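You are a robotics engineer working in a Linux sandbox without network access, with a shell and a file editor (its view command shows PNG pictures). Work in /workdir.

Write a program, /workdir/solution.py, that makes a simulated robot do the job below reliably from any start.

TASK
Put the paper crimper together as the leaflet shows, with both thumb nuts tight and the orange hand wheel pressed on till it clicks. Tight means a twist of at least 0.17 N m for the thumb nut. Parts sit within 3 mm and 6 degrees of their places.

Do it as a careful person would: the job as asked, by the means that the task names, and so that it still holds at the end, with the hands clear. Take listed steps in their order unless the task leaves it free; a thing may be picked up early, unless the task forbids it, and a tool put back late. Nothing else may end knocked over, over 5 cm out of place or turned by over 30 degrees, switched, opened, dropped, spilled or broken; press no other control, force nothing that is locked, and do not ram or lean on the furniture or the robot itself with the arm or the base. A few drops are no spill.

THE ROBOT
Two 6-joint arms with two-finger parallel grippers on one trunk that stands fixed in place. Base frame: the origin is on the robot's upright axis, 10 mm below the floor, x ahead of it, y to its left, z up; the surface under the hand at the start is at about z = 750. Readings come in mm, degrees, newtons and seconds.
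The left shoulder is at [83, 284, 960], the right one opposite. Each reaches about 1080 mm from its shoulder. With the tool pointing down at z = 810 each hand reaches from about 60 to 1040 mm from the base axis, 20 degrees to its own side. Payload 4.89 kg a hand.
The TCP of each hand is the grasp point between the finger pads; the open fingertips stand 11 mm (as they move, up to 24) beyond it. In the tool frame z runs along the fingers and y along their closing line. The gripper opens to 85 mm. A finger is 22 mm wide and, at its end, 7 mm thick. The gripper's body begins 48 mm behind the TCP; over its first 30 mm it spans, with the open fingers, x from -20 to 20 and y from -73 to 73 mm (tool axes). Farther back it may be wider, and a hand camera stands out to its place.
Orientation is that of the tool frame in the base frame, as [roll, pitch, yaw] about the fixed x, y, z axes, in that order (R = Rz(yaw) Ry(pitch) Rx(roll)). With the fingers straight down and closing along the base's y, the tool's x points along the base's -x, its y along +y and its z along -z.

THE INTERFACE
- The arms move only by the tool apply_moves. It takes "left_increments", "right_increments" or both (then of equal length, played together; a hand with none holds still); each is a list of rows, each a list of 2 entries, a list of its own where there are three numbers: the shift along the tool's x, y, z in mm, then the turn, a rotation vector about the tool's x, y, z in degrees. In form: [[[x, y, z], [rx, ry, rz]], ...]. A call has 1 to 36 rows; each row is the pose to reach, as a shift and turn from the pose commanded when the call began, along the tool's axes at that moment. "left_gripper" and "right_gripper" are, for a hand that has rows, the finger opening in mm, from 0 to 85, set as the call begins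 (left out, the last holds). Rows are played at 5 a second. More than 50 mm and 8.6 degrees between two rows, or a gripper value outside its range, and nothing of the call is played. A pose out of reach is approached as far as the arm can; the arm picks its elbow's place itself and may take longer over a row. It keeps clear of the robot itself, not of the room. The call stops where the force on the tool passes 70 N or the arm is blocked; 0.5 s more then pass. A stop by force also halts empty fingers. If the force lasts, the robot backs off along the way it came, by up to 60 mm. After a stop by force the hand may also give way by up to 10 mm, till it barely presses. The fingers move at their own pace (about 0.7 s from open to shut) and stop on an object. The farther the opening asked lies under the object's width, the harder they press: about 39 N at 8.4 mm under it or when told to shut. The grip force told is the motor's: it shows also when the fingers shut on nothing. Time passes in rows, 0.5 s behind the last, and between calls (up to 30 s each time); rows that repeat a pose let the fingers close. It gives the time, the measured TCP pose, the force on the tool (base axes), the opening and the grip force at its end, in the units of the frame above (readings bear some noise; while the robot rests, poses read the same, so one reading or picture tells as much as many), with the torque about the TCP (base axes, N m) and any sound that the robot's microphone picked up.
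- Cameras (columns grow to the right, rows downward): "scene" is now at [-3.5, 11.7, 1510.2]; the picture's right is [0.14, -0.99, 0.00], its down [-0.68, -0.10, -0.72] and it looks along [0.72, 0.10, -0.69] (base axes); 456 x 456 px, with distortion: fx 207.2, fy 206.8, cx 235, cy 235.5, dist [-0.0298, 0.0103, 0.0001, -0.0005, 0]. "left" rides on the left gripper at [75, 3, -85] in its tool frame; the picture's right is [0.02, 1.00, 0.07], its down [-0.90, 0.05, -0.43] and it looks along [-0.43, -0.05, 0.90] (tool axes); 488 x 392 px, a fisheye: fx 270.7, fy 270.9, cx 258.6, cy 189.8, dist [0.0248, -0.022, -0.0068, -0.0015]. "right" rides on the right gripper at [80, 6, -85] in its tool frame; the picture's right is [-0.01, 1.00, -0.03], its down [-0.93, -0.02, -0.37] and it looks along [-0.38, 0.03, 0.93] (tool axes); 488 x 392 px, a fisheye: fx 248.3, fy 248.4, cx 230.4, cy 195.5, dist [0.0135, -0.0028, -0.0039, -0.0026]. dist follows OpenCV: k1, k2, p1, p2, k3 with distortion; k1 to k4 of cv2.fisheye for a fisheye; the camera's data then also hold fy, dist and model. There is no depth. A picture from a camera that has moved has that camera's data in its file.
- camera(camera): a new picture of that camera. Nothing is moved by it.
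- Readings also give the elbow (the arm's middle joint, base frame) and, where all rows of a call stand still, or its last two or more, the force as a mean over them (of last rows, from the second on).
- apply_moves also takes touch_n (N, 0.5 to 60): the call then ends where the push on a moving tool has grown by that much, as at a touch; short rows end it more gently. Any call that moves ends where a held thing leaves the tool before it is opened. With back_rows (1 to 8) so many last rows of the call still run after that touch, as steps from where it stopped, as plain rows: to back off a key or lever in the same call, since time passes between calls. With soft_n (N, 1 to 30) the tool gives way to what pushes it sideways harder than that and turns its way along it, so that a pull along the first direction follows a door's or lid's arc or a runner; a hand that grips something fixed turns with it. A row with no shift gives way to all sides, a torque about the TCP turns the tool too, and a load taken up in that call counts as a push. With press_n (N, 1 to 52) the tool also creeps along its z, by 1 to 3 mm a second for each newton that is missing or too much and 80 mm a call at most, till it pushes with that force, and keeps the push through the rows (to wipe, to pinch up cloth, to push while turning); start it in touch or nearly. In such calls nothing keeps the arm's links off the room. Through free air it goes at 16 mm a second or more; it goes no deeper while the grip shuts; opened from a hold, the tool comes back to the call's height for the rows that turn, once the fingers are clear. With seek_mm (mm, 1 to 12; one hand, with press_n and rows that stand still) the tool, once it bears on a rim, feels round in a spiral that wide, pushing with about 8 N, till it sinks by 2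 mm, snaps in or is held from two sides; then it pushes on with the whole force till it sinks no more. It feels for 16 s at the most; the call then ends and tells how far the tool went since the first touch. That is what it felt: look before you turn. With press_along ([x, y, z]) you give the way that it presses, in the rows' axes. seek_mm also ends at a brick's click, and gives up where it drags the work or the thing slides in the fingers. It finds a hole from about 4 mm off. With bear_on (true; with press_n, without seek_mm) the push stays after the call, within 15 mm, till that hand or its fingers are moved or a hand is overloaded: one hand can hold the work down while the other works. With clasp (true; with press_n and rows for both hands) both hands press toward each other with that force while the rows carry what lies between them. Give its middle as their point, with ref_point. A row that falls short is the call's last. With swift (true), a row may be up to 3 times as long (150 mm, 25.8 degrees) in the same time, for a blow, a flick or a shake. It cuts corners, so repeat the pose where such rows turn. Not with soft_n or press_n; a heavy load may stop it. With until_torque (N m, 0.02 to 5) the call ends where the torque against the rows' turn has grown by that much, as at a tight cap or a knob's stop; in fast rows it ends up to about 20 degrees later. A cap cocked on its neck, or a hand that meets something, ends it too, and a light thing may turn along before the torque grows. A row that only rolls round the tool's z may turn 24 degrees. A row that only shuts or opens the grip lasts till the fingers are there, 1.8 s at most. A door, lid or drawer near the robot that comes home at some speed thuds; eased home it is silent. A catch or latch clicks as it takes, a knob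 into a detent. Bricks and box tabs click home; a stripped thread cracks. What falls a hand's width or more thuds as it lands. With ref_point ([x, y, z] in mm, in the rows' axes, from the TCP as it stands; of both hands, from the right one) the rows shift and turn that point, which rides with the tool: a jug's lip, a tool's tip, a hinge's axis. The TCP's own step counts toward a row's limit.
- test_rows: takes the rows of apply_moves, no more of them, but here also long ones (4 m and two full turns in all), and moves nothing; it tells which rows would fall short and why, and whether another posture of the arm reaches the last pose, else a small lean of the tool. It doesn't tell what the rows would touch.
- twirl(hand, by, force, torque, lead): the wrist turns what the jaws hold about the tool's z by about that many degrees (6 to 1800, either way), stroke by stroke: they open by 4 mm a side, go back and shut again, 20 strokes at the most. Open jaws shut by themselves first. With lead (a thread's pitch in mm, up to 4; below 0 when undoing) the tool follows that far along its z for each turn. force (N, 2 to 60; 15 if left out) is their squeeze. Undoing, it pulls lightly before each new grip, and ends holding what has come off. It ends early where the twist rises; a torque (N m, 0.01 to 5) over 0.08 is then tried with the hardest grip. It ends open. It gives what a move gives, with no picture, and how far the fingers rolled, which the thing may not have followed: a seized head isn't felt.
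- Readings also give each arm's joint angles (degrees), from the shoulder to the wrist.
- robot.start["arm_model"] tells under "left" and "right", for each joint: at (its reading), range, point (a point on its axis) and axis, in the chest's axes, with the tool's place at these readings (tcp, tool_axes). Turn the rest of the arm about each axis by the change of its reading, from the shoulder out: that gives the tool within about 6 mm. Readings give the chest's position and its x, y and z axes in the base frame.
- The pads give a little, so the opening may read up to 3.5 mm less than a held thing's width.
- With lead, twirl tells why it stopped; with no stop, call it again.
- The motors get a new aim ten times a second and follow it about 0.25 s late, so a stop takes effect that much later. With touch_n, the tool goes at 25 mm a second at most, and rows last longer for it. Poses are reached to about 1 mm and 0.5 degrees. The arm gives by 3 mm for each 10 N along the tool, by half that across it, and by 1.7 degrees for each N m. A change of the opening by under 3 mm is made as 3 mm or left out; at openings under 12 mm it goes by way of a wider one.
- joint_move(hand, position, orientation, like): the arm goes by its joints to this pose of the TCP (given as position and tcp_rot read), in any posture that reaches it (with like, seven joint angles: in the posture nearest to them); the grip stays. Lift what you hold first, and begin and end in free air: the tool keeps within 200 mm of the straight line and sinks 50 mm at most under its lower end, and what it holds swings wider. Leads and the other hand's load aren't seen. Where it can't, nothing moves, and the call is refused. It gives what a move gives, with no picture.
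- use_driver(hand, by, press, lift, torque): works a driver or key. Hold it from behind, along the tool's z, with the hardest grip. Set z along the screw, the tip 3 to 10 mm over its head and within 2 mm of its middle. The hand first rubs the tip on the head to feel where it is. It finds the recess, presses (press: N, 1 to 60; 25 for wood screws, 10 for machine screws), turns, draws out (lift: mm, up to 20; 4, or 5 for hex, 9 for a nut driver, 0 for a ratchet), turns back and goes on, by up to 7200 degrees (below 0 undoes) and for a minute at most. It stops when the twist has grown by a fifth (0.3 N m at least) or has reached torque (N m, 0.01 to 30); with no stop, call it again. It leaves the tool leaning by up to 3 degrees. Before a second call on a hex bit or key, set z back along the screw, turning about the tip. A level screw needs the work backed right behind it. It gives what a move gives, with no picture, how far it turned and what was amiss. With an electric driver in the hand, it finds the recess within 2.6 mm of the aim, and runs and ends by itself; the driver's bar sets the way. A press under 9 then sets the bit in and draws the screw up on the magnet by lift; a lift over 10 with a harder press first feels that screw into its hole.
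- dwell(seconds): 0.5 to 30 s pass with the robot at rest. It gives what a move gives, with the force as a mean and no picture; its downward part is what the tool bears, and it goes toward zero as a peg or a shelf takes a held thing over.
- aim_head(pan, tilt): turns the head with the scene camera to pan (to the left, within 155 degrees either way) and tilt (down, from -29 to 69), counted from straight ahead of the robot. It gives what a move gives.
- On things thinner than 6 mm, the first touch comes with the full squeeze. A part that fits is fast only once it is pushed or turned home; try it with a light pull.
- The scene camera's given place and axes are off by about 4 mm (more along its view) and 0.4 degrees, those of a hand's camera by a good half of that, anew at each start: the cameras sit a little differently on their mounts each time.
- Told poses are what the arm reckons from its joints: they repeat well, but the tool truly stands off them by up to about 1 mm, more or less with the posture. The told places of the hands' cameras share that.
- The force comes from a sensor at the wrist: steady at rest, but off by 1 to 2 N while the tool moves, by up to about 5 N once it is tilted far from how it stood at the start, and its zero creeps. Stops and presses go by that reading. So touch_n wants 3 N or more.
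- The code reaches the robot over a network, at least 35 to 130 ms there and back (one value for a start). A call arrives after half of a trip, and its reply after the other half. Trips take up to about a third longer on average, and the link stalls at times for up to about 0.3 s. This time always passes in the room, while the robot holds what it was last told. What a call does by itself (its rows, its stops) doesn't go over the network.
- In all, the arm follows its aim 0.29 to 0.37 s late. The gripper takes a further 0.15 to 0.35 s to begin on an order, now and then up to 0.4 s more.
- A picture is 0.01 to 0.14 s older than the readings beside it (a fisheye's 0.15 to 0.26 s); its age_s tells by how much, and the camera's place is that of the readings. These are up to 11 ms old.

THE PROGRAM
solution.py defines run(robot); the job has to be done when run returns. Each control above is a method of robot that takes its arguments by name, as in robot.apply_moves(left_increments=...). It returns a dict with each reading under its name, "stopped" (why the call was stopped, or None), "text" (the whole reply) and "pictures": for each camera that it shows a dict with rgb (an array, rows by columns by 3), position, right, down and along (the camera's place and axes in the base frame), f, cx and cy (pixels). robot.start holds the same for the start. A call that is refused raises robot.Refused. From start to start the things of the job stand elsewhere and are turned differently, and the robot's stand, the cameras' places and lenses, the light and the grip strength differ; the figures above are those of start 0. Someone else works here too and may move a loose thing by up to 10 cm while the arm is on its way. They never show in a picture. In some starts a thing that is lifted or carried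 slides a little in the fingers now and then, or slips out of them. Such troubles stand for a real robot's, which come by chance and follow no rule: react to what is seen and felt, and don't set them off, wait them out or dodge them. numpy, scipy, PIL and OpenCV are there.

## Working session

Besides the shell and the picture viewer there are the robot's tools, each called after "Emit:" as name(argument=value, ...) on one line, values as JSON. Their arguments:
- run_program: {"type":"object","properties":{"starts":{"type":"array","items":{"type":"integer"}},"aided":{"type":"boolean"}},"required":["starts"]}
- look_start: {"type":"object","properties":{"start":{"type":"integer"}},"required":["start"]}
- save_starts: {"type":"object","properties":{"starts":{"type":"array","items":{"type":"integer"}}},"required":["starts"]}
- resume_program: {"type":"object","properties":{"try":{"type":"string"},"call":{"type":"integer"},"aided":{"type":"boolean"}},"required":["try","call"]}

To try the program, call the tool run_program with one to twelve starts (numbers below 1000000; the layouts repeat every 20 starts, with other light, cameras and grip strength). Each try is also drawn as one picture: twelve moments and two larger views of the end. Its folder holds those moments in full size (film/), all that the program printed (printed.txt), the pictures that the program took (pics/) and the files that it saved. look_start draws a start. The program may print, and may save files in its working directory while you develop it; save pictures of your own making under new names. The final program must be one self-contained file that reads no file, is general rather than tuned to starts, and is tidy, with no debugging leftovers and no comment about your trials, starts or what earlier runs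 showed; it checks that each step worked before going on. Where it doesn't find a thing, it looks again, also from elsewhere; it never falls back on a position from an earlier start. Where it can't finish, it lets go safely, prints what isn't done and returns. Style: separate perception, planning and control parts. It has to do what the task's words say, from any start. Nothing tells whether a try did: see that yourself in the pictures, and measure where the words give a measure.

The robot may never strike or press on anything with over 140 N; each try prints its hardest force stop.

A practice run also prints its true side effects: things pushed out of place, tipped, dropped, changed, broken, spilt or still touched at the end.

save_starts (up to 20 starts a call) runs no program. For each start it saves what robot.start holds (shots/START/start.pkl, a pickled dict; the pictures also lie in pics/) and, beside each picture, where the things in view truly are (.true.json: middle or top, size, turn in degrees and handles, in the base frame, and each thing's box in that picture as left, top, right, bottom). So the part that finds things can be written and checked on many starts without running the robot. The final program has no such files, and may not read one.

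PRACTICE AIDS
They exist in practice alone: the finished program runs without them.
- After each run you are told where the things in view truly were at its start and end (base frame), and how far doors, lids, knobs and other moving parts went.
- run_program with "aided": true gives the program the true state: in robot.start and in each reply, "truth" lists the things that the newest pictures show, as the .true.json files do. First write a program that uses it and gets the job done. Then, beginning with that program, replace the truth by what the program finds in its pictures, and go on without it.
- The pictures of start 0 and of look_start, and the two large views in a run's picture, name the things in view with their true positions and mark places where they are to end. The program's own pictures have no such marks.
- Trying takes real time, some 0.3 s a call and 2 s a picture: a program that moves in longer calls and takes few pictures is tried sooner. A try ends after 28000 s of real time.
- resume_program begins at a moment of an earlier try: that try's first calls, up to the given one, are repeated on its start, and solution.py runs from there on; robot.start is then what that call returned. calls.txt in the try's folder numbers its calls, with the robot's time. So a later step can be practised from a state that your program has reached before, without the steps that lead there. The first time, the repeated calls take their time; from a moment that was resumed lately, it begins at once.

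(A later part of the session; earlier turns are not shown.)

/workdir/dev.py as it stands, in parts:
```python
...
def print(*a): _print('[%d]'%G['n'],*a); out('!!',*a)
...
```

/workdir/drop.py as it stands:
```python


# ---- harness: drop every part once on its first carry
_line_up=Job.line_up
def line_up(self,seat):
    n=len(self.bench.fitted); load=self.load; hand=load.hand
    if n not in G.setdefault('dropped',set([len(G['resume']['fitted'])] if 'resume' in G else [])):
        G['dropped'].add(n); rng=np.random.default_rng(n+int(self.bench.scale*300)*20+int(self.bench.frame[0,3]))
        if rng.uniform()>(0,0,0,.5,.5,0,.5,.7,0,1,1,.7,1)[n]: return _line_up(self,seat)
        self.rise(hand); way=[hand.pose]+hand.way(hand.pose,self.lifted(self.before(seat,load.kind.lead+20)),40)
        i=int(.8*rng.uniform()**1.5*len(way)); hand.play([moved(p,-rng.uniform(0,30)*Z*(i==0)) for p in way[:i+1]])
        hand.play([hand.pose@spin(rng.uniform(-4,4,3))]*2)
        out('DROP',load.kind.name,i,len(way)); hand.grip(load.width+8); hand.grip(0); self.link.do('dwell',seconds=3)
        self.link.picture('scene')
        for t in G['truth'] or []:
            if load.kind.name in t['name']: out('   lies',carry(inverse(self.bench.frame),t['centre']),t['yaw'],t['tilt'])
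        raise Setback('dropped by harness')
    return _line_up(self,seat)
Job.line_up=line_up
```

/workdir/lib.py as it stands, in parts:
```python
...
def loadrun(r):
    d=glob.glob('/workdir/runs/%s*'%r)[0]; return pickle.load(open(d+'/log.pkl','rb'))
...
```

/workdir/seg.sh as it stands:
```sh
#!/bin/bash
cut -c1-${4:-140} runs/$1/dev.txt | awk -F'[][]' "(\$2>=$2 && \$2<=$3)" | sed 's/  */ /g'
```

```bash
cd /workdir && ./seg.sh 046_start17 960 1020 135 | grep  "press\| bed"; sed -n 985,1021p runs/046_start17/calls.txt | cut -c1-60 | paste - - -; python - <<'E'
from lib import *
D=loadrun('046_start17'); ims=[]
for v in D['views']:
    if 960<=v['n']<=1022:
        print(v['n'],v['arm'],v['tool'][:3,3].round(),[(t['name'][-5:],t['centre'],t['yaw'],t['tilt']) for t in v['truth'] if 'wheel' in t['name'] or 'frame' in t['name']])
E
```

```text
[965] bed hand wheel [0. 0. 4.9] [0.3 0.2 0. ] 5.1
[965] bed hand wheel [0. 0. 4.9] [0.3 0.2 0. ] 5.1
[970] bed hand wheel [0. 0. 4.8] [0.2 0.1 0. ] 4.9
[990] press [7.4 0.4 1.8] [-4.7 -0.5 0.5]
[991] press [ 9.9 -0.2 2.1] [-7.4 0. 1.5]
[992] press [15.4 -1.1 2.1] [-12.8 0. 1.4]
[993] press [18. -1.1 2.1] [-15.6 -1. 1.5]
[994] press [20.7 -1.7 4.2] [-18.4 -1.5 3.5]
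[995] press [26.3 -2.4 4.4] [-23.2 -1.7 3.4]
[996] press [29.2 -2.3 4.4] [-26. -3.1 3.3]
[997] press [31.9 -3.1 6.5] [-28.2 -0.8 5. ]
[998] press [37.2 -3.4 6.5] [-33.7 -2.2 5. ]
[999] press [39.9 -3.5 6.6] [-36.2 -2.8 4.8]
[1000] press [42.2 -3.3 6.5] [-39.2 -3.9 7. ]
[1001] press [45.5 -4.4 8.6] [-41.6 -4.7 6.8]
[1002] press [45.4 -4.2 8.2] [-46.9 -5.5 7.1]
[1003] press [45.3 -4.1 7.8] [-48.4 -5.7 7.1]
[1004] press [46.1 -4.5 7.9] [-49. -7. 9.]
[1005] press [47.1 -4.9 8.1] [-50.7 -5. 8.7]
[1006] press [50.2 -5.5 8.3] [-54.1 -5.7 10.5]
[1007] press [51.8 -5.1 7.7] [-56.2 -6.1 10.6]
[1008] press [53.8 -5.3 7.6] [-59.7 -6.7 10.7]
[1009] press [55.4 -5.4 7.9] [-61.9 -6.9 10.4]
[1010] press [51.5 -4.1 7.7] [-62.6 -4. 12.3]
[1010] pressed 47.01 14.39
985 2012.8 s apply_moves	986 2014.1 s apply_moves	987 2015.3 s apply_moves
988 2017.4 s apply_moves	989 2018.5 s apply_moves	990 2019.7 s apply_moves
991 2021.0 s apply_moves	992 2022.2 s apply_moves	993 2023.5 s apply_moves
994 2024.7 s apply_moves	995 2026.0 s apply_moves	996 2027.2 s apply_moves
997 2028.4 s apply_moves	998 2029.7 s apply_moves	999 2030.9 s apply_moves
1000 2032.2 s apply_moves	1001 2033.4 s apply_moves	1002 2034.7 s apply_moves
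1003 2035.9 s apply_moves	1004 2037.2 s apply_moves	1005 2038.4 s apply_moves
1006 2039.7 s apply_moves	1007 2040.9 s apply_moves	1008 2042.2 s apply_moves
1009 2043.4 s apply_moves	1010 2044.7 s apply_moves	1011 2045.9 s apply_moves
1012 2047.5 s apply_moves	1013 2048.6 s dwell	1014 2050.4 s apply_moves
1015 2051.7 s apply_moves	1016 2056.3 s apply_moves	1017 2059.0 s apply_moves
1018 2064.8 s apply_moves	1019 2064.9 s camera	1020 2069.3 s apply_moves
1021 2069.4 s camera		
963 1 [ 530. -113.  919.] [('wheel', [525.0, -227.0, 763.0], 135.0, 180), ('frame', [676.0, 3.0, 800.0], -94.0, 0)]
965 1 [ 494. -233.  830.] [('wheel', [525.0, -227.0, 763.0], 135.0, 180), ('frame', [676.0, 3.0, 800.0], -94.0, 0)]
968 1 [ 529. -114.  918.] [('wheel', [525.0, -227.0, 763.0], 135.0, 180), ('frame', [676.0, 3.0, 800.0], -94.0, 0)]
970 1 [ 492. -235.  829.] [('wheel', [525.0, -227.0, 763.0], 135.0, 180), ('frame', [676.0, 3.0, 800.0], -94.0, 0)]
974 1 [ 516. -230.  780.] [('wheel', [525.0, -227.0, 763.0], 135.0, 180), ('frame', [676.0, 3.0, 800.0], -94.0, 0)]
977 1 [ 516. -230.  780.] [('wheel', [526.0, -227.0, 763.0], 135.0, 180), ('frame', [676.0, 3.0, 800.0], -94.0, 0)]
980 1 [ 681. -130.  918.] [('wheel', [682.0, -113.0, 908.0], -3.0, 90), ('frame', [676.0, 3.0, 800.0], -94.0, 0)]
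984 1 [ 681. -124.  801.] [('wheel', [682.0, -107.0, 790.0], -3.0, 90), ('frame', [676.0, 3.0, 800.0], -94.0, 0)]
1019 0 [687.   6. 919.] [('wheel', [689.0, -154.0, 763.0], -124.0, 2), ('frame', [675.0, -40.0, 800.0], -101.0, 0)]
1021 0 [673.  10. 918.] [('wheel', [689.0, -154.0, 763.0], -124.0, 2), ('frame', [675.0, -40.0, 800.0], -101.0, 0)]
```

```bash
cd /workdir && ./seg.sh 046_start11 660 1120 125 | grep  "TAKE\|!!\|stands\|lies \[\|seek.*sup 0.[6-9]\|twist"
```

```text
[665] lies [-86.4 -55.6 11.2] 177.0 90
[665] lies [ -52.5 -114.5 7.3] -146.0 0
[665] !! thumb nut: dropped by harness
[683] seek thumb nut [460.7 104.3 769. ] 1 sup 0.80 tilt 90
[694] TAKE thumb nut left [400.5 71.6 764.7] lean 0 hold [ 0. 0. 20.7] open 38 w 24.3/24.3 err [ 0.2 -0.5 0. ] 
[696] !! thumb nut: the left hand was stopped: stopped in row 8 (left hand): the held thing left the tool; the commanded pose
[715] seek thumb nut [436.2 82.1 764.8] 0 sup 0.78 tilt 179
[739] TAKE thumb nut left [461.5 104.3 769.9] lean 60 hold [ 0. 0. 23.7] open 38 w 22.8/24.3 err [-0.3 -0.3 0.3] LAY
[759] TAKE thumb nut left [437.1 82.2 764.7] lean 30 hold [ 0. 0. 23.7] open 38 w 24.3/24.3 err [ 0.4 0. -0. ] LAY
[777] TAKE thumb nut left [358. 237.5 764.7] lean 0 hold [ 0. 0. 20.7] open 38 w 24.3/24.3 err [ 0.2 -0.1 0.1] 
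[781] stands 0.64 0.72
[798] twirl 1542.0 ['fingers rolled: 659.0', 'strokes: 6', 'stopped: the twist at the wrist rose to the torque asked for']
[827] twist 33.00 [0.01, 0.03, 0.01, 0.02, 0.06, 0.09, 0.11, 0.14, 0.16, 0.19, 0.21, 0.24, 0.34, 0.32] 29 31 [-1.9 -1.8 11
[873] TAKE thumb nut left [353.4 121.4 769.9] lean 30 hold [-4. 0. 23.7] open 38 w 22.8/24.3 err [-0.6 0. 0.4] LAY
[891] TAKE thumb nut left [356.7 194.8 764.7] lean 0 hold [ 0. 0. 20.7] open 38 w 24.3/24.3 err [-0.4 0.1 0.6] 
[893] !! thumb nut: the left hand was stopped: stopped in row 5 (left hand): the held thing left the tool; the commanded pose
[912] seek thumb nut [356.2 195.8 764.8] 0 sup 0.81 tilt 1
[923] TAKE thumb nut left [356.1 195.7 764.7] lean 0 hold [ 0. 0. 20.7] open 38 w 24.3/24.3 err [-0.3 0.6 0.2] 
[927] stands 0.75 0.79
[942] twirl 1926.7 ['fingers rolled: 638.0', 'strokes: 6', 'stopped: the twist at the wrist rose to the torque asked for']
[968] twist 32.80 [0.03, 0.05, 0.04, 0.05, 0.08, 0.19, 0.21, 0.26, 0.27, 0.32, 0.31] 28 29 [-1. 2.1 9. ]
[988] TAKE hand wheel right [ 427. -282.6 767.6] lean 25 hold [ 0. 0. 19.] open 55 w 40.7/41.3 err [ 0.7 0.3 -0. ] 
[998] lies [187.2 -72.5 10.2] 13.0 0
[998] !! hand wheel: dropped by harness
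[1016] seek hand wheel [ 433.2 -168.4 767.9] 0 sup 0.81 tilt 1
[1027] TAKE hand wheel right [ 433.7 -168.6 767.6] lean 25 hold [ 0. 0. 19.] open 55 w 41.0/41.3 err [ 0.3 0. -0.2] 
[1031] stands 0.39 0.77
[1038] !! hand wheel: the right hand was stopped: stopped in row 18 (right hand): the held thing left the tool; the commanded
[1056] seek hand wheel [ 465.4 -210.2 771.8] 0 sup 0.72 tilt 168
[1076] TAKE hand wheel right [ 466. -210.5 771. ] lean 36 hold [ 0. 0. 19.] open 55 w 40.7/41.3 err [ 0.3 -0.1 0.1] LAY
[1097] seek hand wheel [ 342.9 -227.9 777.3] 1 sup 0.79 tilt 91
[1097] !! hand wheel: it is not where it was
[1110] TAKE hand wheel right [ 343.2 -227.6 778.4] lean 60 hold [-0. 0. 19.] open 55 w 41.0/41.3 err [ 0.5 -0.4 0.1] LAY
```

```bash
cd /workdir && ./seg.sh 046_start5 713 880 125 | grep  "TAKE\|!!\|lies \[\|seek.*sup 0.[5-9]\| bed thumb" | head -20;  ./seg.sh 046_start8 632 800 125 | grep  "TAKE\|!!\|lies \|seek.*sup 0.[5-9]\|unreach" | uniq -f1 | head -24; ./seg.sh 046_start5 255 340 125 | grep  "TAKE\|!!\|insert\|check white"; ./seg.sh 046_start17 470 512 125 | grep  "TAKE\|!!\|insert\|held"; grep -h centre runs/04[56]*/dev.txt | cut -d' ' -f4- | paste -s
```

```text
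[713] lies [ 6.5 -6.5 94.3] 62.0 0
[713] lies [ 60.5 -19.6 94.3] -154.0 0
[713] !! thumb nut: dropped by harness
[776] !! thumb nut: none is to be seen
[835] !! thumb nut: none is to be seen
[879] seek thumb nut [367. -23.3 762.6] 2 sup 0.75 tilt 102
[879] bed thumb nut [0. 0. 6.8] [1.4 8.4 0. ] 8.2
[879] !! thumb nut: there is no room to get at it
[632] lies [ 16.5 -19.9 92.2] 6.0 0
[632] lies [ 57.7 -17.9 92.2] 143.0 0
[632] !! thumb nut: dropped by harness
[650] seek thumb nut [ 603.3 -320.9 749. ] 2 sup 0.70 tilt 146
[650] !! thumb nut: there is no room to get at it
[664] seek thumb nut [ 614.2 -326.4 736.8] 2 sup 0.58 tilt 91
[664] !! thumb nut: there is no room to get at it
[678] seek thumb nut [ 603. -321. 749.1] 2 sup 0.73 tilt 147
[678] !! thumb nut: there is no room to get at it
[692] seek thumb nut [ 610.4 -323. 736.4] 2 sup 0.65 tilt 54
[692] !! thumb nut: there is no room to get at it
[706] seek thumb nut [ 613.3 -325.3 731.2] 2 sup 0.66 tilt 88
[706] !! thumb nut: there is no room to get at it
[720] seek thumb nut [ 606.3 -333.5 735. ] 1 sup 0.54 tilt 94
[720] seek thumb nut [ 609. -319.5 751.2] 2 sup 0.56 tilt 78
[735] seek thumb nut [580.8 -16.8 837.7] 2 sup 0.57 tilt 55
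[746] lies 0.34 0.09 0.01
[746] !! thumb nut: it is not between the fingers
[761] seek thumb nut [ 613.7 -324.7 733.6] 2 sup 0.57 tilt 89
[791] seek thumb nut [579.5 -17.3 836.2] 2 sup 0.88 tilt 1
[256] TAKE white bearing left [440.1 220. 768.6] lean 0 hold [ 0. 0. 21.] open 33 w 18.8/18.8 err [-0.2 0.7 -0.1] 
[273] insert white bearing (0, 0) short 2.5 [-0.5 -3.5 2.5]
[274] insert white bearing wiggle short 2.4 [-0.9 -1.3 4.9]
[283] insert white bearing (0, 0) short 2.5 [ 0. -0.6 2.8]
[284] insert white bearing wiggle short 2.5 [-1.5 0. 7.5]
[285] !! white bearing: it does not go into its seat
[308] TAKE white bearing left [398.4 108.1 768.6] lean 0 hold [ 0. 0. 21.] open 33 w 18.8/18.8 err [ 0.2 -0.3 -0.5] 
[321] insert white bearing (0, 0) short 38.7 [-0.4 -3.2 2.5]
[322] insert white bearing seek short 0.1 [-0.2 0.2 1.5]
[334] check white bearing [401.1 238.7 773.2] sup 0.83 0.86 [ 0.5 0.6 -3.2] [ 0.6 -1.2 -0.1]
[334] !! white bearing: it is not where it was
[470] !! black bearing: it is not where it was
[481] TAKE black bearing left [540.6 230.2 760.8] lean 0 hold [ 0. 0. 24.1] open 32 w 18.1/17.9 err [-0.3 0. 0.1] 
[482] held black bearing [-0.9 -0.3 0. ] [-0. -0. 0.] sup 0.62 w 18.1
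[485] held black bearing [ 1.4 -0.3 0. ] [ 0. -0.1 -0. ] sup 0.64 w 17.6
[487] held black bearing [ 1.5 -0.1 0. ] [ 0. -0. -0.] sup 0.62 w 17.6
[496] insert black bearing (0, 0) short 2.1 [-0.3 0.1 4.5]
[497] insert black bearing wiggle short 2.0 [-1.5 0.2 6.8]
[499] held black bearing [1.6 0. 0. ] [ 0. -0. 0.] sup 0.57 w 17.6
[508] insert black bearing (0, 0) short 2.1 [-0.6 0. 5.6]
[509] insert black bearing wiggle short 2.1 [-0.7 0.3 5.5]
[510] !! black bearing: it does not go into its seat
 centre [ 1.5 -1.4]	 centre [ 2.  -0.8]	 centre [ 1.9 -1. ]	 centre [ 1.6 -1.1]	 centre [ 1.7 -1. ]	 centre [ 1.9 -0.8]	 centre [ 1.9 -1. ]	 centre [ 1.6 -1. ]	 centre [ 1.5 -1.1]	 centre [ 1.8 -1.1]	 centre [ 1.1 -1.5]	 centre [ 1.  -1.6]	 centre [ 1.6 -1.6]
```

```bash
cd /workdir && ls && wc -l src/*.py && cat mk.py && cat sub.py
```

```text
cal
cam.py
dev.py
drop.py
ik.py
last.sh
lib.py
mk.py
mkx.py
mont.py
o.png
o1.txt
o2.txt
odd.pkl
old
pics
rep.sh
runs
seg.sh
shots
solution.py
src
src_025
src_042
start0
sub.py
t20.py
t21.py
t22.py
t23.py
t24.py
t25.py
t26.py
t27.py
t28.py
t29.py
t30.py
t31.py
t32.py
t33.py
t40.py
t41.py
t42.py
t43.py
t44.py
t45.py
t46.py
t47.py
t48.py
t49.py
t50.py
t51.py
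t52.py
t53.py
t54.py
t55.py
t56.py
t57.py
t58.py
t59.py
t60.py
t61.py
t62.py
v
x1.py
x_a.py
x_collect.py
xb.py
xl.py
  251 src/00_head.py
  162 src/10_kit.py
  262 src/20_vision.py
  421 src/30_bench.py
  224 src/40_planning.py
  198 src/50_control.py
  511 src/60_job.py
 2029 total
#!/usr/bin/env python
"""mk.py [run call]: build solution.py; with run/call embed the job state for resume_program"""
import sys,glob,pickle,base64
src=''.join(open(f).read() for f in sorted(glob.glob('src/*.py')))+open('dev.py').read()
import os
if os.environ.get('DROP'): src+=open('drop.py').read()
if len(sys.argv)>2:
    d=glob.glob('runs/%s*'%sys.argv[1])[0]
    st=pickle.load(open(d+'/log.pkl','rb'))['states']; n=int(sys.argv[2]); print(d,sorted(st))
    src+='\nG["resume"]=pickle.loads(__import__("base64").b64decode(%r)); G["n"]=%d\n'%(base64.b64encode(pickle.dumps(st[n])),n)
open('solution.py','w').write(src)
compile(src,'solution.py','exec')
def sub(f,a,b):
    import glob
    f=glob.glob('/workdir/src/%s*'%f)[0] if f[0].isdigit() else f
    s=open(f).read(); assert s.count(a)==1,(f,a,s.count(a)); open(f,'w').write(s.replace(a,b))
```

```bash
cd /workdir && cat src/00*.py src/10*.py
```

```text
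"""Assembles the paper crimper with a two-armed robot.

Parts of this file: geometry, the kit's shapes, perception, planning, control, and the job.
Lengths are in mm, angles in degrees, forces in N. A pose is a 4 x 4 matrix.
"""
import collections
import contextlib
import functools
import itertools
import math

import cv2
import numpy as np
from scipy import ndimage
from scipy.optimize import linprog
from scipy.spatial.transform import Rotation


# ======================================================================================
# Geometry
# ======================================================================================

X, Y, Z = np.eye(3)


def unit(v):
    v = np.asarray(v, float)
    return v / (np.linalg.norm(v, axis=-1, keepdims=True) + 1e-12)


def turn(vector):
    """The rotation matrix of a rotation vector."""
    return cv2.Rodrigues(np.radians(np.asarray(vector, float)))[0]


def turn_vector(matrix):
    return Rotation.from_matrix(matrix).as_rotvec(degrees=True)


def pose(place=(0, 0, 0), axes=np.eye(3)):
    result = np.eye(4)
    result[:3, :3], result[:3, 3] = axes, place
    return result


def spin(vector):
    return pose(axes=turn(vector))


def inverse(p):
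    return pose(-p[:3, :3].T @ p[:3, 3], p[:3, :3].T)


def carry(p, points):
    return np.asarray(points, float) @ p[:3, :3].T + p[:3, 3]


def moved(p, shift=(0, 0, 0), vector=(0, 0, 0)):
    """The pose shifted, and turned about its own origin, along the outer frame's axes."""
    return pose(p[:3, 3] + shift, turn(vector) @ p[:3, :3])


def gap(a, b):
    """The distance and the angle between two poses."""
    return (float(np.linalg.norm(a[:3, 3] - b[:3, 3])),
            float(np.linalg.norm(turn_vector(a[:3, :3].T @ b[:3, :3]))))


def angle_between(a, b):
    return math.degrees(math.acos(float(np.clip(unit(a) @ unit(b), -1, 1))))


def heading(v):
    return math.degrees(math.atan2(v[1], v[0]))


def wrap(angle):
    return (angle + 180) % 360 - 180


def spaced(lo, hi, step):
    """The middles of equal pieces of a span."""
    count = max(1, math.ceil((hi - lo) / step - 0.013))
    return lo + (np.arange(count) + 0.5) * (hi - lo) / count


def fenced(lo, hi, step):
    """The ends of equal pieces of a span."""
    return np.linspace(lo, hi, math.ceil((hi - lo) / step) + 1)


def lattice(*values):
    return np.stack(np.meshgrid(*values, indexing="ij"), -1).astype(float)


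class Box:
    """A block along the axes, its edges rounded by a small radius (one for all, or one for each direction)."""

    def __init__(self, xs, ys, zs, rounding=0.0):
        self.lo, self.hi = np.sort(np.array([xs, ys, zs], float)).T
        self.rounding = np.ones(3) * rounding

    def scaled(self, k):
        return Box(*zip(self.lo * k, self.hi * k), self.rounding * k)

    def distance(self, points):
        """How far points lie outside (below zero: inside)."""
        return np.maximum(self.lo - points, points - self.hi).max(-1)

    def span(self, eye, rays):
        """Where rays enter and leave, in ray lengths."""
        rays = np.where(np.abs(rays) < 1e-9, 1e-9, rays)
        a, b = (self.lo - eye) / rays, (self.hi - eye) / rays
        return np.minimum(a, b).max(-1), np.maximum(a, b).min(-1)

    def skin(self, step):
        points = lattice(*(fenced(lo, hi, step) for lo, hi in zip(self.lo, self.hi))).reshape(-1, 3)
        return points[self.distance(points) > -1e-6]

    def edges(self, step):
        """For each edge: points, their direction, and their offset from the rounding's axis."""
        for axis in range(3):
            i, j = (axis + 1) % 3, (axis + 2) % 3
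            along = spaced(self.lo[axis], self.hi[axis], step)
            for a, b in itertools.product((-1, 1), repeat=2):
                out = a * np.eye(3)[i] + b * np.eye(3)[j]
                rows = np.tile([np.where(out > 0, self.hi, self.lo), np.eye(3)[axis], out * self.rounding[axis]],
                               (len(along), 1, 1))
                rows[:, 0, axis] = along
                yield rows


class Rod:
    """A cylinder along one of the axes."""

    def __init__(self, axis, through, radius, ends):
        self.axis, self.radius = axis, radius
        self.through = np.array(through, float)
        self.ends = np.sort(np.array(ends, float))
        self.lo = self.through - radius * (1 - axis) + axis * self.ends[0]
        self.hi = self.through + radius * (1 - axis) + axis * self.ends[1]

    def scaled(self, k):
        return Rod(self.axis, self.through * k, self.radius * k, self.ends * k)

    def distance(self, points):
        along = points @ self.axis
        across = np.linalg.norm((points - self.through) * (1 - self.axis), axis=-1)
        return np.maximum(across - self.radius, np.maximum(self.ends[0] - along, along - self.ends[1]))

    def span(self, eye, rays):
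        start, way = (eye - self.through) * (1 - self.axis), rays * (1 - self.axis)
        a, b = (way * way).sum(-1) + 1e-12, way @ start
        root = np.sqrt(np.maximum(b * b - a * (start @ start - self.radius ** 2), 0))
        along = rays @ self.axis
        along = np.where(np.abs(along) < 1e-9, 1e-9, along)
        first, last = ((end - eye @ self.axis) / along for end in self.ends)
        return (np.maximum((-b - root) / a, np.minimum(first, last)),
                np.minimum((-b + root) / a, np.maximum(first, last)))

    def ring(self, step):
        angles = spaced(0, 2 * np.pi, min(step / self.radius, 0.4))[:, None]
        return np.cos(angles) * np.roll(self.axis, 1) + np.sin(angles) * np.roll(self.axis, 2)

    def skin(self, step):
        middles = self.through + fenced(*self.ends, step)[:, None] * self.axis
        return np.vstack([middles, *(middles + self.radius * way for way in self.ring(step))])

    def edges(self, step):
        ring = self.ring(step)
        for end in self.ends:
            points = self.through + self.axis * end + self.radius * ring
            yield np.stack([points, np.cross(self.axis, ring), 0 * ring], 1)

    def lines(self, directions, step):
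        """Lines along the mantle, in these directions from the axis."""
        along = spaced(*self.ends, step)[:, None] * self.axis
        for direction in directions:
            yield np.stack([self.through + self.radius * direction + along, 0 * along + self.axis, 0 * along], 1)

    def outline(self, eye, step):
        to_eye = (eye - self.through) * (1 - self.axis)
        cos = min(self.radius / (np.linalg.norm(to_eye) + 1e-9), 1.0)
        side = np.cross(self.axis, unit(to_eye)) * math.sqrt(1 - cos * cos)
        return self.lines([unit(to_eye) * cos + side, unit(to_eye) * cos - side], step)


class Shape:
    """Boxes and rods joined, less some bores, with points along the edges that result."""

    def __init__(self, solids, bores=(), step=1.5):
        self.solids, self.bores, self.step = list(solids), list(bores), step
        self.lo = np.min([s.lo for s in self.solids], 0)
        self.hi = np.max([s.hi for s in self.solids], 0)
        self.reach = float(np.linalg.norm(np.maximum(-self.lo, self.hi)))

    def scaled(self, k):
        return Shape([s.scaled(k) for s in self.solids], [b.scaled(k) for b in self.bores], self.step * k)

    def distance(self, points):
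        return np.min([s.distance(points) for s in self.solids], 0)

    def contains(self, points):
        inside = self.distance(points) < 0
        for bore in self.bores:
            inside &= bore.distance(points) > 0
        return inside

    def creases(self):
        """Those edges of the solids and bores at which the whole shape has a corner."""
        pieces = [e for s in self.solids + self.bores for e in s.edges(self.step)]
        for bore in self.bores:
            pieces += bore.lines([np.roll(bore.axis, 1), -np.roll(bore.axis, 1)], self.step)
        rows = np.vstack(pieces)
        u = unit(np.cross(rows[:, 1], [0.31, 0.53, 0.79]))
        v = np.cross(rows[:, 1], u)
        filled = np.mean([self.contains(rows[:, 0] + 0.1 * (math.cos(a) * u + math.sin(a) * v))
                          for a in spaced(0, 2 * np.pi, np.pi / 8)], 0)
        return rows[np.abs(np.abs(filled - 0.5) - 0.25) < 0.14]

    def skin(self):
        """Points spread over the faces and edges."""
        return np.vstack([solid.skin(2 * self.step) for solid in self.solids])

    def edges(self, eye):
        """Points on the edges and outlines as this eye sees them, their directions, and which are in sight."""
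        outlines = [line for s in self.solids if isinstance(s, Rod) for line in s.outline(eye, self.step)]
        corners, ways, bulges = np.vstack([self.creases] + outlines).transpose(1, 0, 2)
        diagonal = unit(bulges)
        grazing = unit(np.cross(ways, corners - eye))
        match = (grazing * diagonal).sum(1, keepdims=True)
        shown = np.where(np.abs(match) > math.sqrt(0.5), grazing * np.sign(match), diagonal)
        points = corners - bulges + shown * np.abs(bulges).max(1, keepdims=True)
        return points, ways, ~self.hides(eye, corners)

    def hides(self, eye, points, beyond=1.0):
        """Whether the lines of sight, followed to so many times the points' distance, pass through the shape."""
        enter, leave = Box(*zip(self.lo, self.hi)).span(eye, points - eye)
        hidden = np.minimum(leave, beyond) > np.maximum(enter, 0)
        rays = points[hidden] - eye
        if len(rays):
            holes = [b.span(eye, rays) for b in self.bores]
            through = np.zeros(len(rays))
            for solid in self.solids:
                a, b = solid.span(eye, rays)
                a, b = np.maximum(a, 0), np.minimum(b, beyond)
                through += np.maximum(b - a, 0) - sum(np.maximum(np.minimum(b, d) - np.maximum(a, c), 0) for c, d in holes)
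            hidden[hidden.copy()] = through * np.linalg.norm(rays, axis=-1) > 0.2
        return hidden


# ======================================================================================
# The kit and the gripper
#
# The kit's sizes are nominal ones; its common scale is measured at the start. The frame's
# x runs along the rollers toward the hand wheel, its y away from the feed plate, and its
# origin lies on the board under the rollers' middle. A part's origin is its middle, and
# its axes are the frame's once it is in place (the wheel's z points away from its hub).
# ======================================================================================

SIDES = (-1, 1)
PLATE, LONG_ROLLER, NUT, WHEEL = "feed plate", "long roller", "thumb nut", "hand wheel"
POST_X, POST_Y, POST_TOP, STUD_TOP = 60.0, 18.0, 80.0, 99.5
BEARING_X = POST_X + 0.4  # outward within their play, to leave room for the rollers' collars
PEDESTAL_Y, PEDESTAL_TOP, PIN_TOP = -47.0, 46.0, 52.0
LOWER_AXIS, UPPER_AXIS = 40.0, 64.0
SHORT_END, LONG_END = 70.5, 86.0
NUT_FLATS = 23.3  # its least width
BOARD_HALF, BOARD_THICKNESS = np.array([330.0, 160.0]), 12.0


def frame_shape():
    solids = [Box((-74.5, 74.5), (-67.5, 39.5), (2.1, 10.6)),
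              Box((-22.2, 22.2), (-56.1, -38.0), (10.6, PEDESTAL_TOP), (3.5, 3.5, 2.5))]
    for side in SIDES:
        xs = (side * 54.3, side * 65.7)
        solids += [Box(xs, (s * 11.1, s * 24.9), (7, POST_TOP), 1.5) for s in SIDES]
        solids += [Box(xs, (-POST_Y, POST_Y), (7, 25.5)),
                   Rod(Z, (side * POST_X, -side * POST_Y, 0), 3, (POST_TOP, STUD_TOP - 1)),
                   Rod(Z, (side * 14, PEDESTAL_Y, 0), 1.6, (PEDESTAL_TOP, PIN_TOP - 0.5))]
    return Shape(solids, step=2.5)


def board_shape():
    """The board, with the rests for the rollers, the bridge and the feed plate that are part of it."""
    solids = [Box((-BOARD_HALF[0], BOARD_HALF[0]), (-BOARD_HALF[1], BOARD_HALF[1]), (-BOARD_THICKNESS, 0))]
    for side in SIDES:
        for x, y, half in ((235 + 40 * side, 110, 21), (190 + 25 * side, 15, 13)):
            solids.append(Box((x - 4, x + 4), (y - half, y + half), (0, 7)))
        for y in (45, 115):
            xs = (-234 + 42 * side, -226 + 42 * side)
            solids += [Box(xs, (y - 8, y + 8), (0, 9.8))] + [Box(xs, (y + 8 * s, y + 11.5 * s), (0, 17)) for s in SIDES]
    return Shape(solids, step=8)


def bearing_shape(height, grooves):
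    zs = (-height / 2, height / 2)
    cheeks = [Box((side * 6.5, side * 9.5), (-15, 15), zs) for side in SIDES]
    return Shape([Box((-6.5, 6.5), (-10.7, 10.7), zs)] + cheeks,
                 [Rod(X, (0, 0, side * height / 2), 4.2, (-9.5, 9.5)) for side in grooves], step=1.4)


def roller_shape(end):
    return Shape([Rod(X, (0, 0, 0), 11.6, (-33.3, 33.3)), Rod(X, (0, 0, 0), 5.8, (-50, 50)),
                  Rod(X, (0, 0, 0), 3.95, (-SHORT_END, end))], step=2)


def bridge_shape():
    return Shape([Box((-72, 72), (-26, 26), (-4, 4), (0, 0, 4))],
                 [Rod(Z, (side * POST_X, -side * POST_Y, 0), 3.5, (-4, 4)) for side in SIDES], step=2.5)


def plate_shape():
    lips = [Box((side * 33.3, side * 36), (-17, 17), (0.5, 5.5)) for side in SIDES]
    return Shape([Box((-36, 36), (-17, 17), (-5.5, 0.5))] + lips,
                 [Rod(Z, (side * 14, 0, 0), 2.7, (-5.5, 0.5)) for side in SIDES], step=1.8)


def nut_shape():
    return Shape([Rod(Z, (0, 0, 0), 12.35, (-3, 7)), Rod(Z, (0, 0, 0), 7, (-7, -3))],
                 [Rod(Z, (0, 0, 0), 2.8, (-7, 7))], step=1.4)


def wheel_shape():
    return Shape([Rod(Z, (0, 0, 0), 21, (-4, 10)), Rod(Z, (0, 0, 0), 9, (-10, -4))],
                 [Rod(Z, (0, 0, 0), 4, (-10, 4))], step=1.8)


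# A colour is its warmth, greenness and lightness less those of the board; these are their spans.
GOLDEN = ((0.8, 4), (-0.2, 1), (-3, 3))
WHITE = ((0.25, 0.9), (-0.2, 0.1), (-0.15, 3))
BLACK = ((0.15, 0.8), (-0.2, 0.1), (-3, 0.2))
STEEL = ((0.2, 0.9), (-0.2, 0.15), (-3, 3))
PURPLE = ((0, 0.7), (-1, -0.17), (-3, 3))


class Kind:
    """A kind of part.

    seats: its poses in the frame; lead: how far from a seat it first meets the frame, coming along `way`;
    twins: the turns that leave it as it is; ups: its axes that may point up at rest, the right one first;
    pinches: its axes along which fingers can close, the one that suits the seat first.
    """

    def __init__(self, name, shape, colour, seats, lead, twins, ups, pinches, way=-Z):
        self.name, self.shape, self.colour, self.seats, self.lead = name, shape, np.array(colour), seats, lead
        self.twins, self.pinches, self.way = twins, pinches, way
        self.faces = [turn(180 * X) if up[2] < 0 else turn(90 * np.cross(up, Z)) for up in ups]
        self.size = shape.hi - shape.lo
        self.long, self.roller = self.size[0] > 60, name.endswith("roller")

    def alike(self, a, b):
        """Whether the part looks the same with these two sets of axes."""
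        return any(np.trace(a.T @ b @ twin[:3, :3]) > 2.9997 for twin in self.twins)


def kit(k):
    """The kinds of parts at this scale, in the leaflet's order."""
    def seat(x, y, z, vector=0 * Z):
        return pose(k * np.array([x, y, z]), turn(vector))

    def turns(axis, step):
        return [spin(angle * axis) for angle in range(0, 360, step)]

    def bearing(name, colour, foot, height, grooves):
        twins = [a @ b for a in turns(Z, 180) for b in turns(X, 360 // len(grooves))]
        return Kind(name + " bearing", bearing_shape(height, grooves).scaled(k), colour,
                    [seat(side * BEARING_X, 0, foot + height / 2) for side in SIDES], k * (POST_TOP - foot),
                    twins, (Z, X, Y, -Z), (X, Y))

    def roller(name, end, axis):
        twins = [a @ b for a in turns(Z, 180 if end == SHORT_END else 360) for b in turns(X, 15)]
        return Kind(name + " roller", roller_shape(end).scaled(k), STEEL, [seat(0, 0, axis)], 6 * k, twins, [Z], [Y])

    return [Kind(PLATE, plate_shape().scaled(k), STEEL, [seat(0, PEDESTAL_Y, PEDESTAL_TOP + 5.5)],
                 k * (PIN_TOP - PEDESTAL_TOP), turns(Z, 180), (Z, Y, -Z), (Y, X)),
            bearing("brass", GOLDEN, LOWER_AXIS - 14, 14, [1]),
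            roller("long", LONG_END, LOWER_AXIS),
            bearing("white", WHITE, LOWER_AXIS, 24, SIDES),
            roller("short", SHORT_END, UPPER_AXIS),
            bearing("black", BLACK, UPPER_AXIS, 16, [-1]),
            Kind("bridge", bridge_shape().scaled(k), PURPLE, [seat(0, 0, POST_TOP + 4.3)],
                 k * (STUD_TOP - POST_TOP), turns(Z, 180), (Z, -Z), [Y]),
            Kind(NUT, nut_shape().scaled(k), GOLDEN, [seat(s * POST_X, -s * POST_Y, POST_TOP + 15.5) for s in SIDES],
                 k * (STUD_TOP - POST_TOP - 8.3), turns(Z, 15), (Z, X, -Z), [Y]),
            Kind(WHEEL, wheel_shape().scaled(k), GOLDEN, [seat(LONG_END - 1, 0, LOWER_AXIS, 90 * Y)],
                 11 * k, turns(Z, 15), (Z, X, -Z), [Y], -X)]


def tip_reach(opening):
    """How far the fingertips stand beyond the TCP: they swing forward as they close."""
    return math.sqrt(57.1 ** 2 - (opening / 2 - 4.9) ** 2) - 32.9


def gripper_shape(opening):
    half, tip = opening / 2, tip_reach(opening)
    solids = [Box((-20, 20), (-73, 73), (-102, -60)), Box((-20, 20), (-22, 22), (-60, -48)),
              Rod(Z, (0, 0, 0), 40, (-200, -102)), Box((-56, -20), (-20, 20), (-120, -83))]
    for s in SIDES:
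        solids += [Box((-11, 11), (s * half, s * (half + 7)), (tip - 42, tip)),
                   Box((-9, 9), (s * (half + 7), s * (half + 13.5)), (tip - 42, tip - 6)),
                   Box((-14, 14), (s * half, s * (half + 32)), (tip - 58, tip - 42)),
                   Box((-19.5, 19.5), (s * half * 0.6, s * min(half + 48, 75)), (-61, tip - 58))]
    return Shape(solids)


@functools.lru_cache(maxsize=None)
def hand_shape(opening):
    """The gripper with its camera and the wrist."""
    return Shape(gripper_shape(opening).solids + [Box((58, 106), (-24, 24), (-120, -79)),
                                                  Rod(Z, (0, 0, 0), 70, (-330, -200))], step=5)
```

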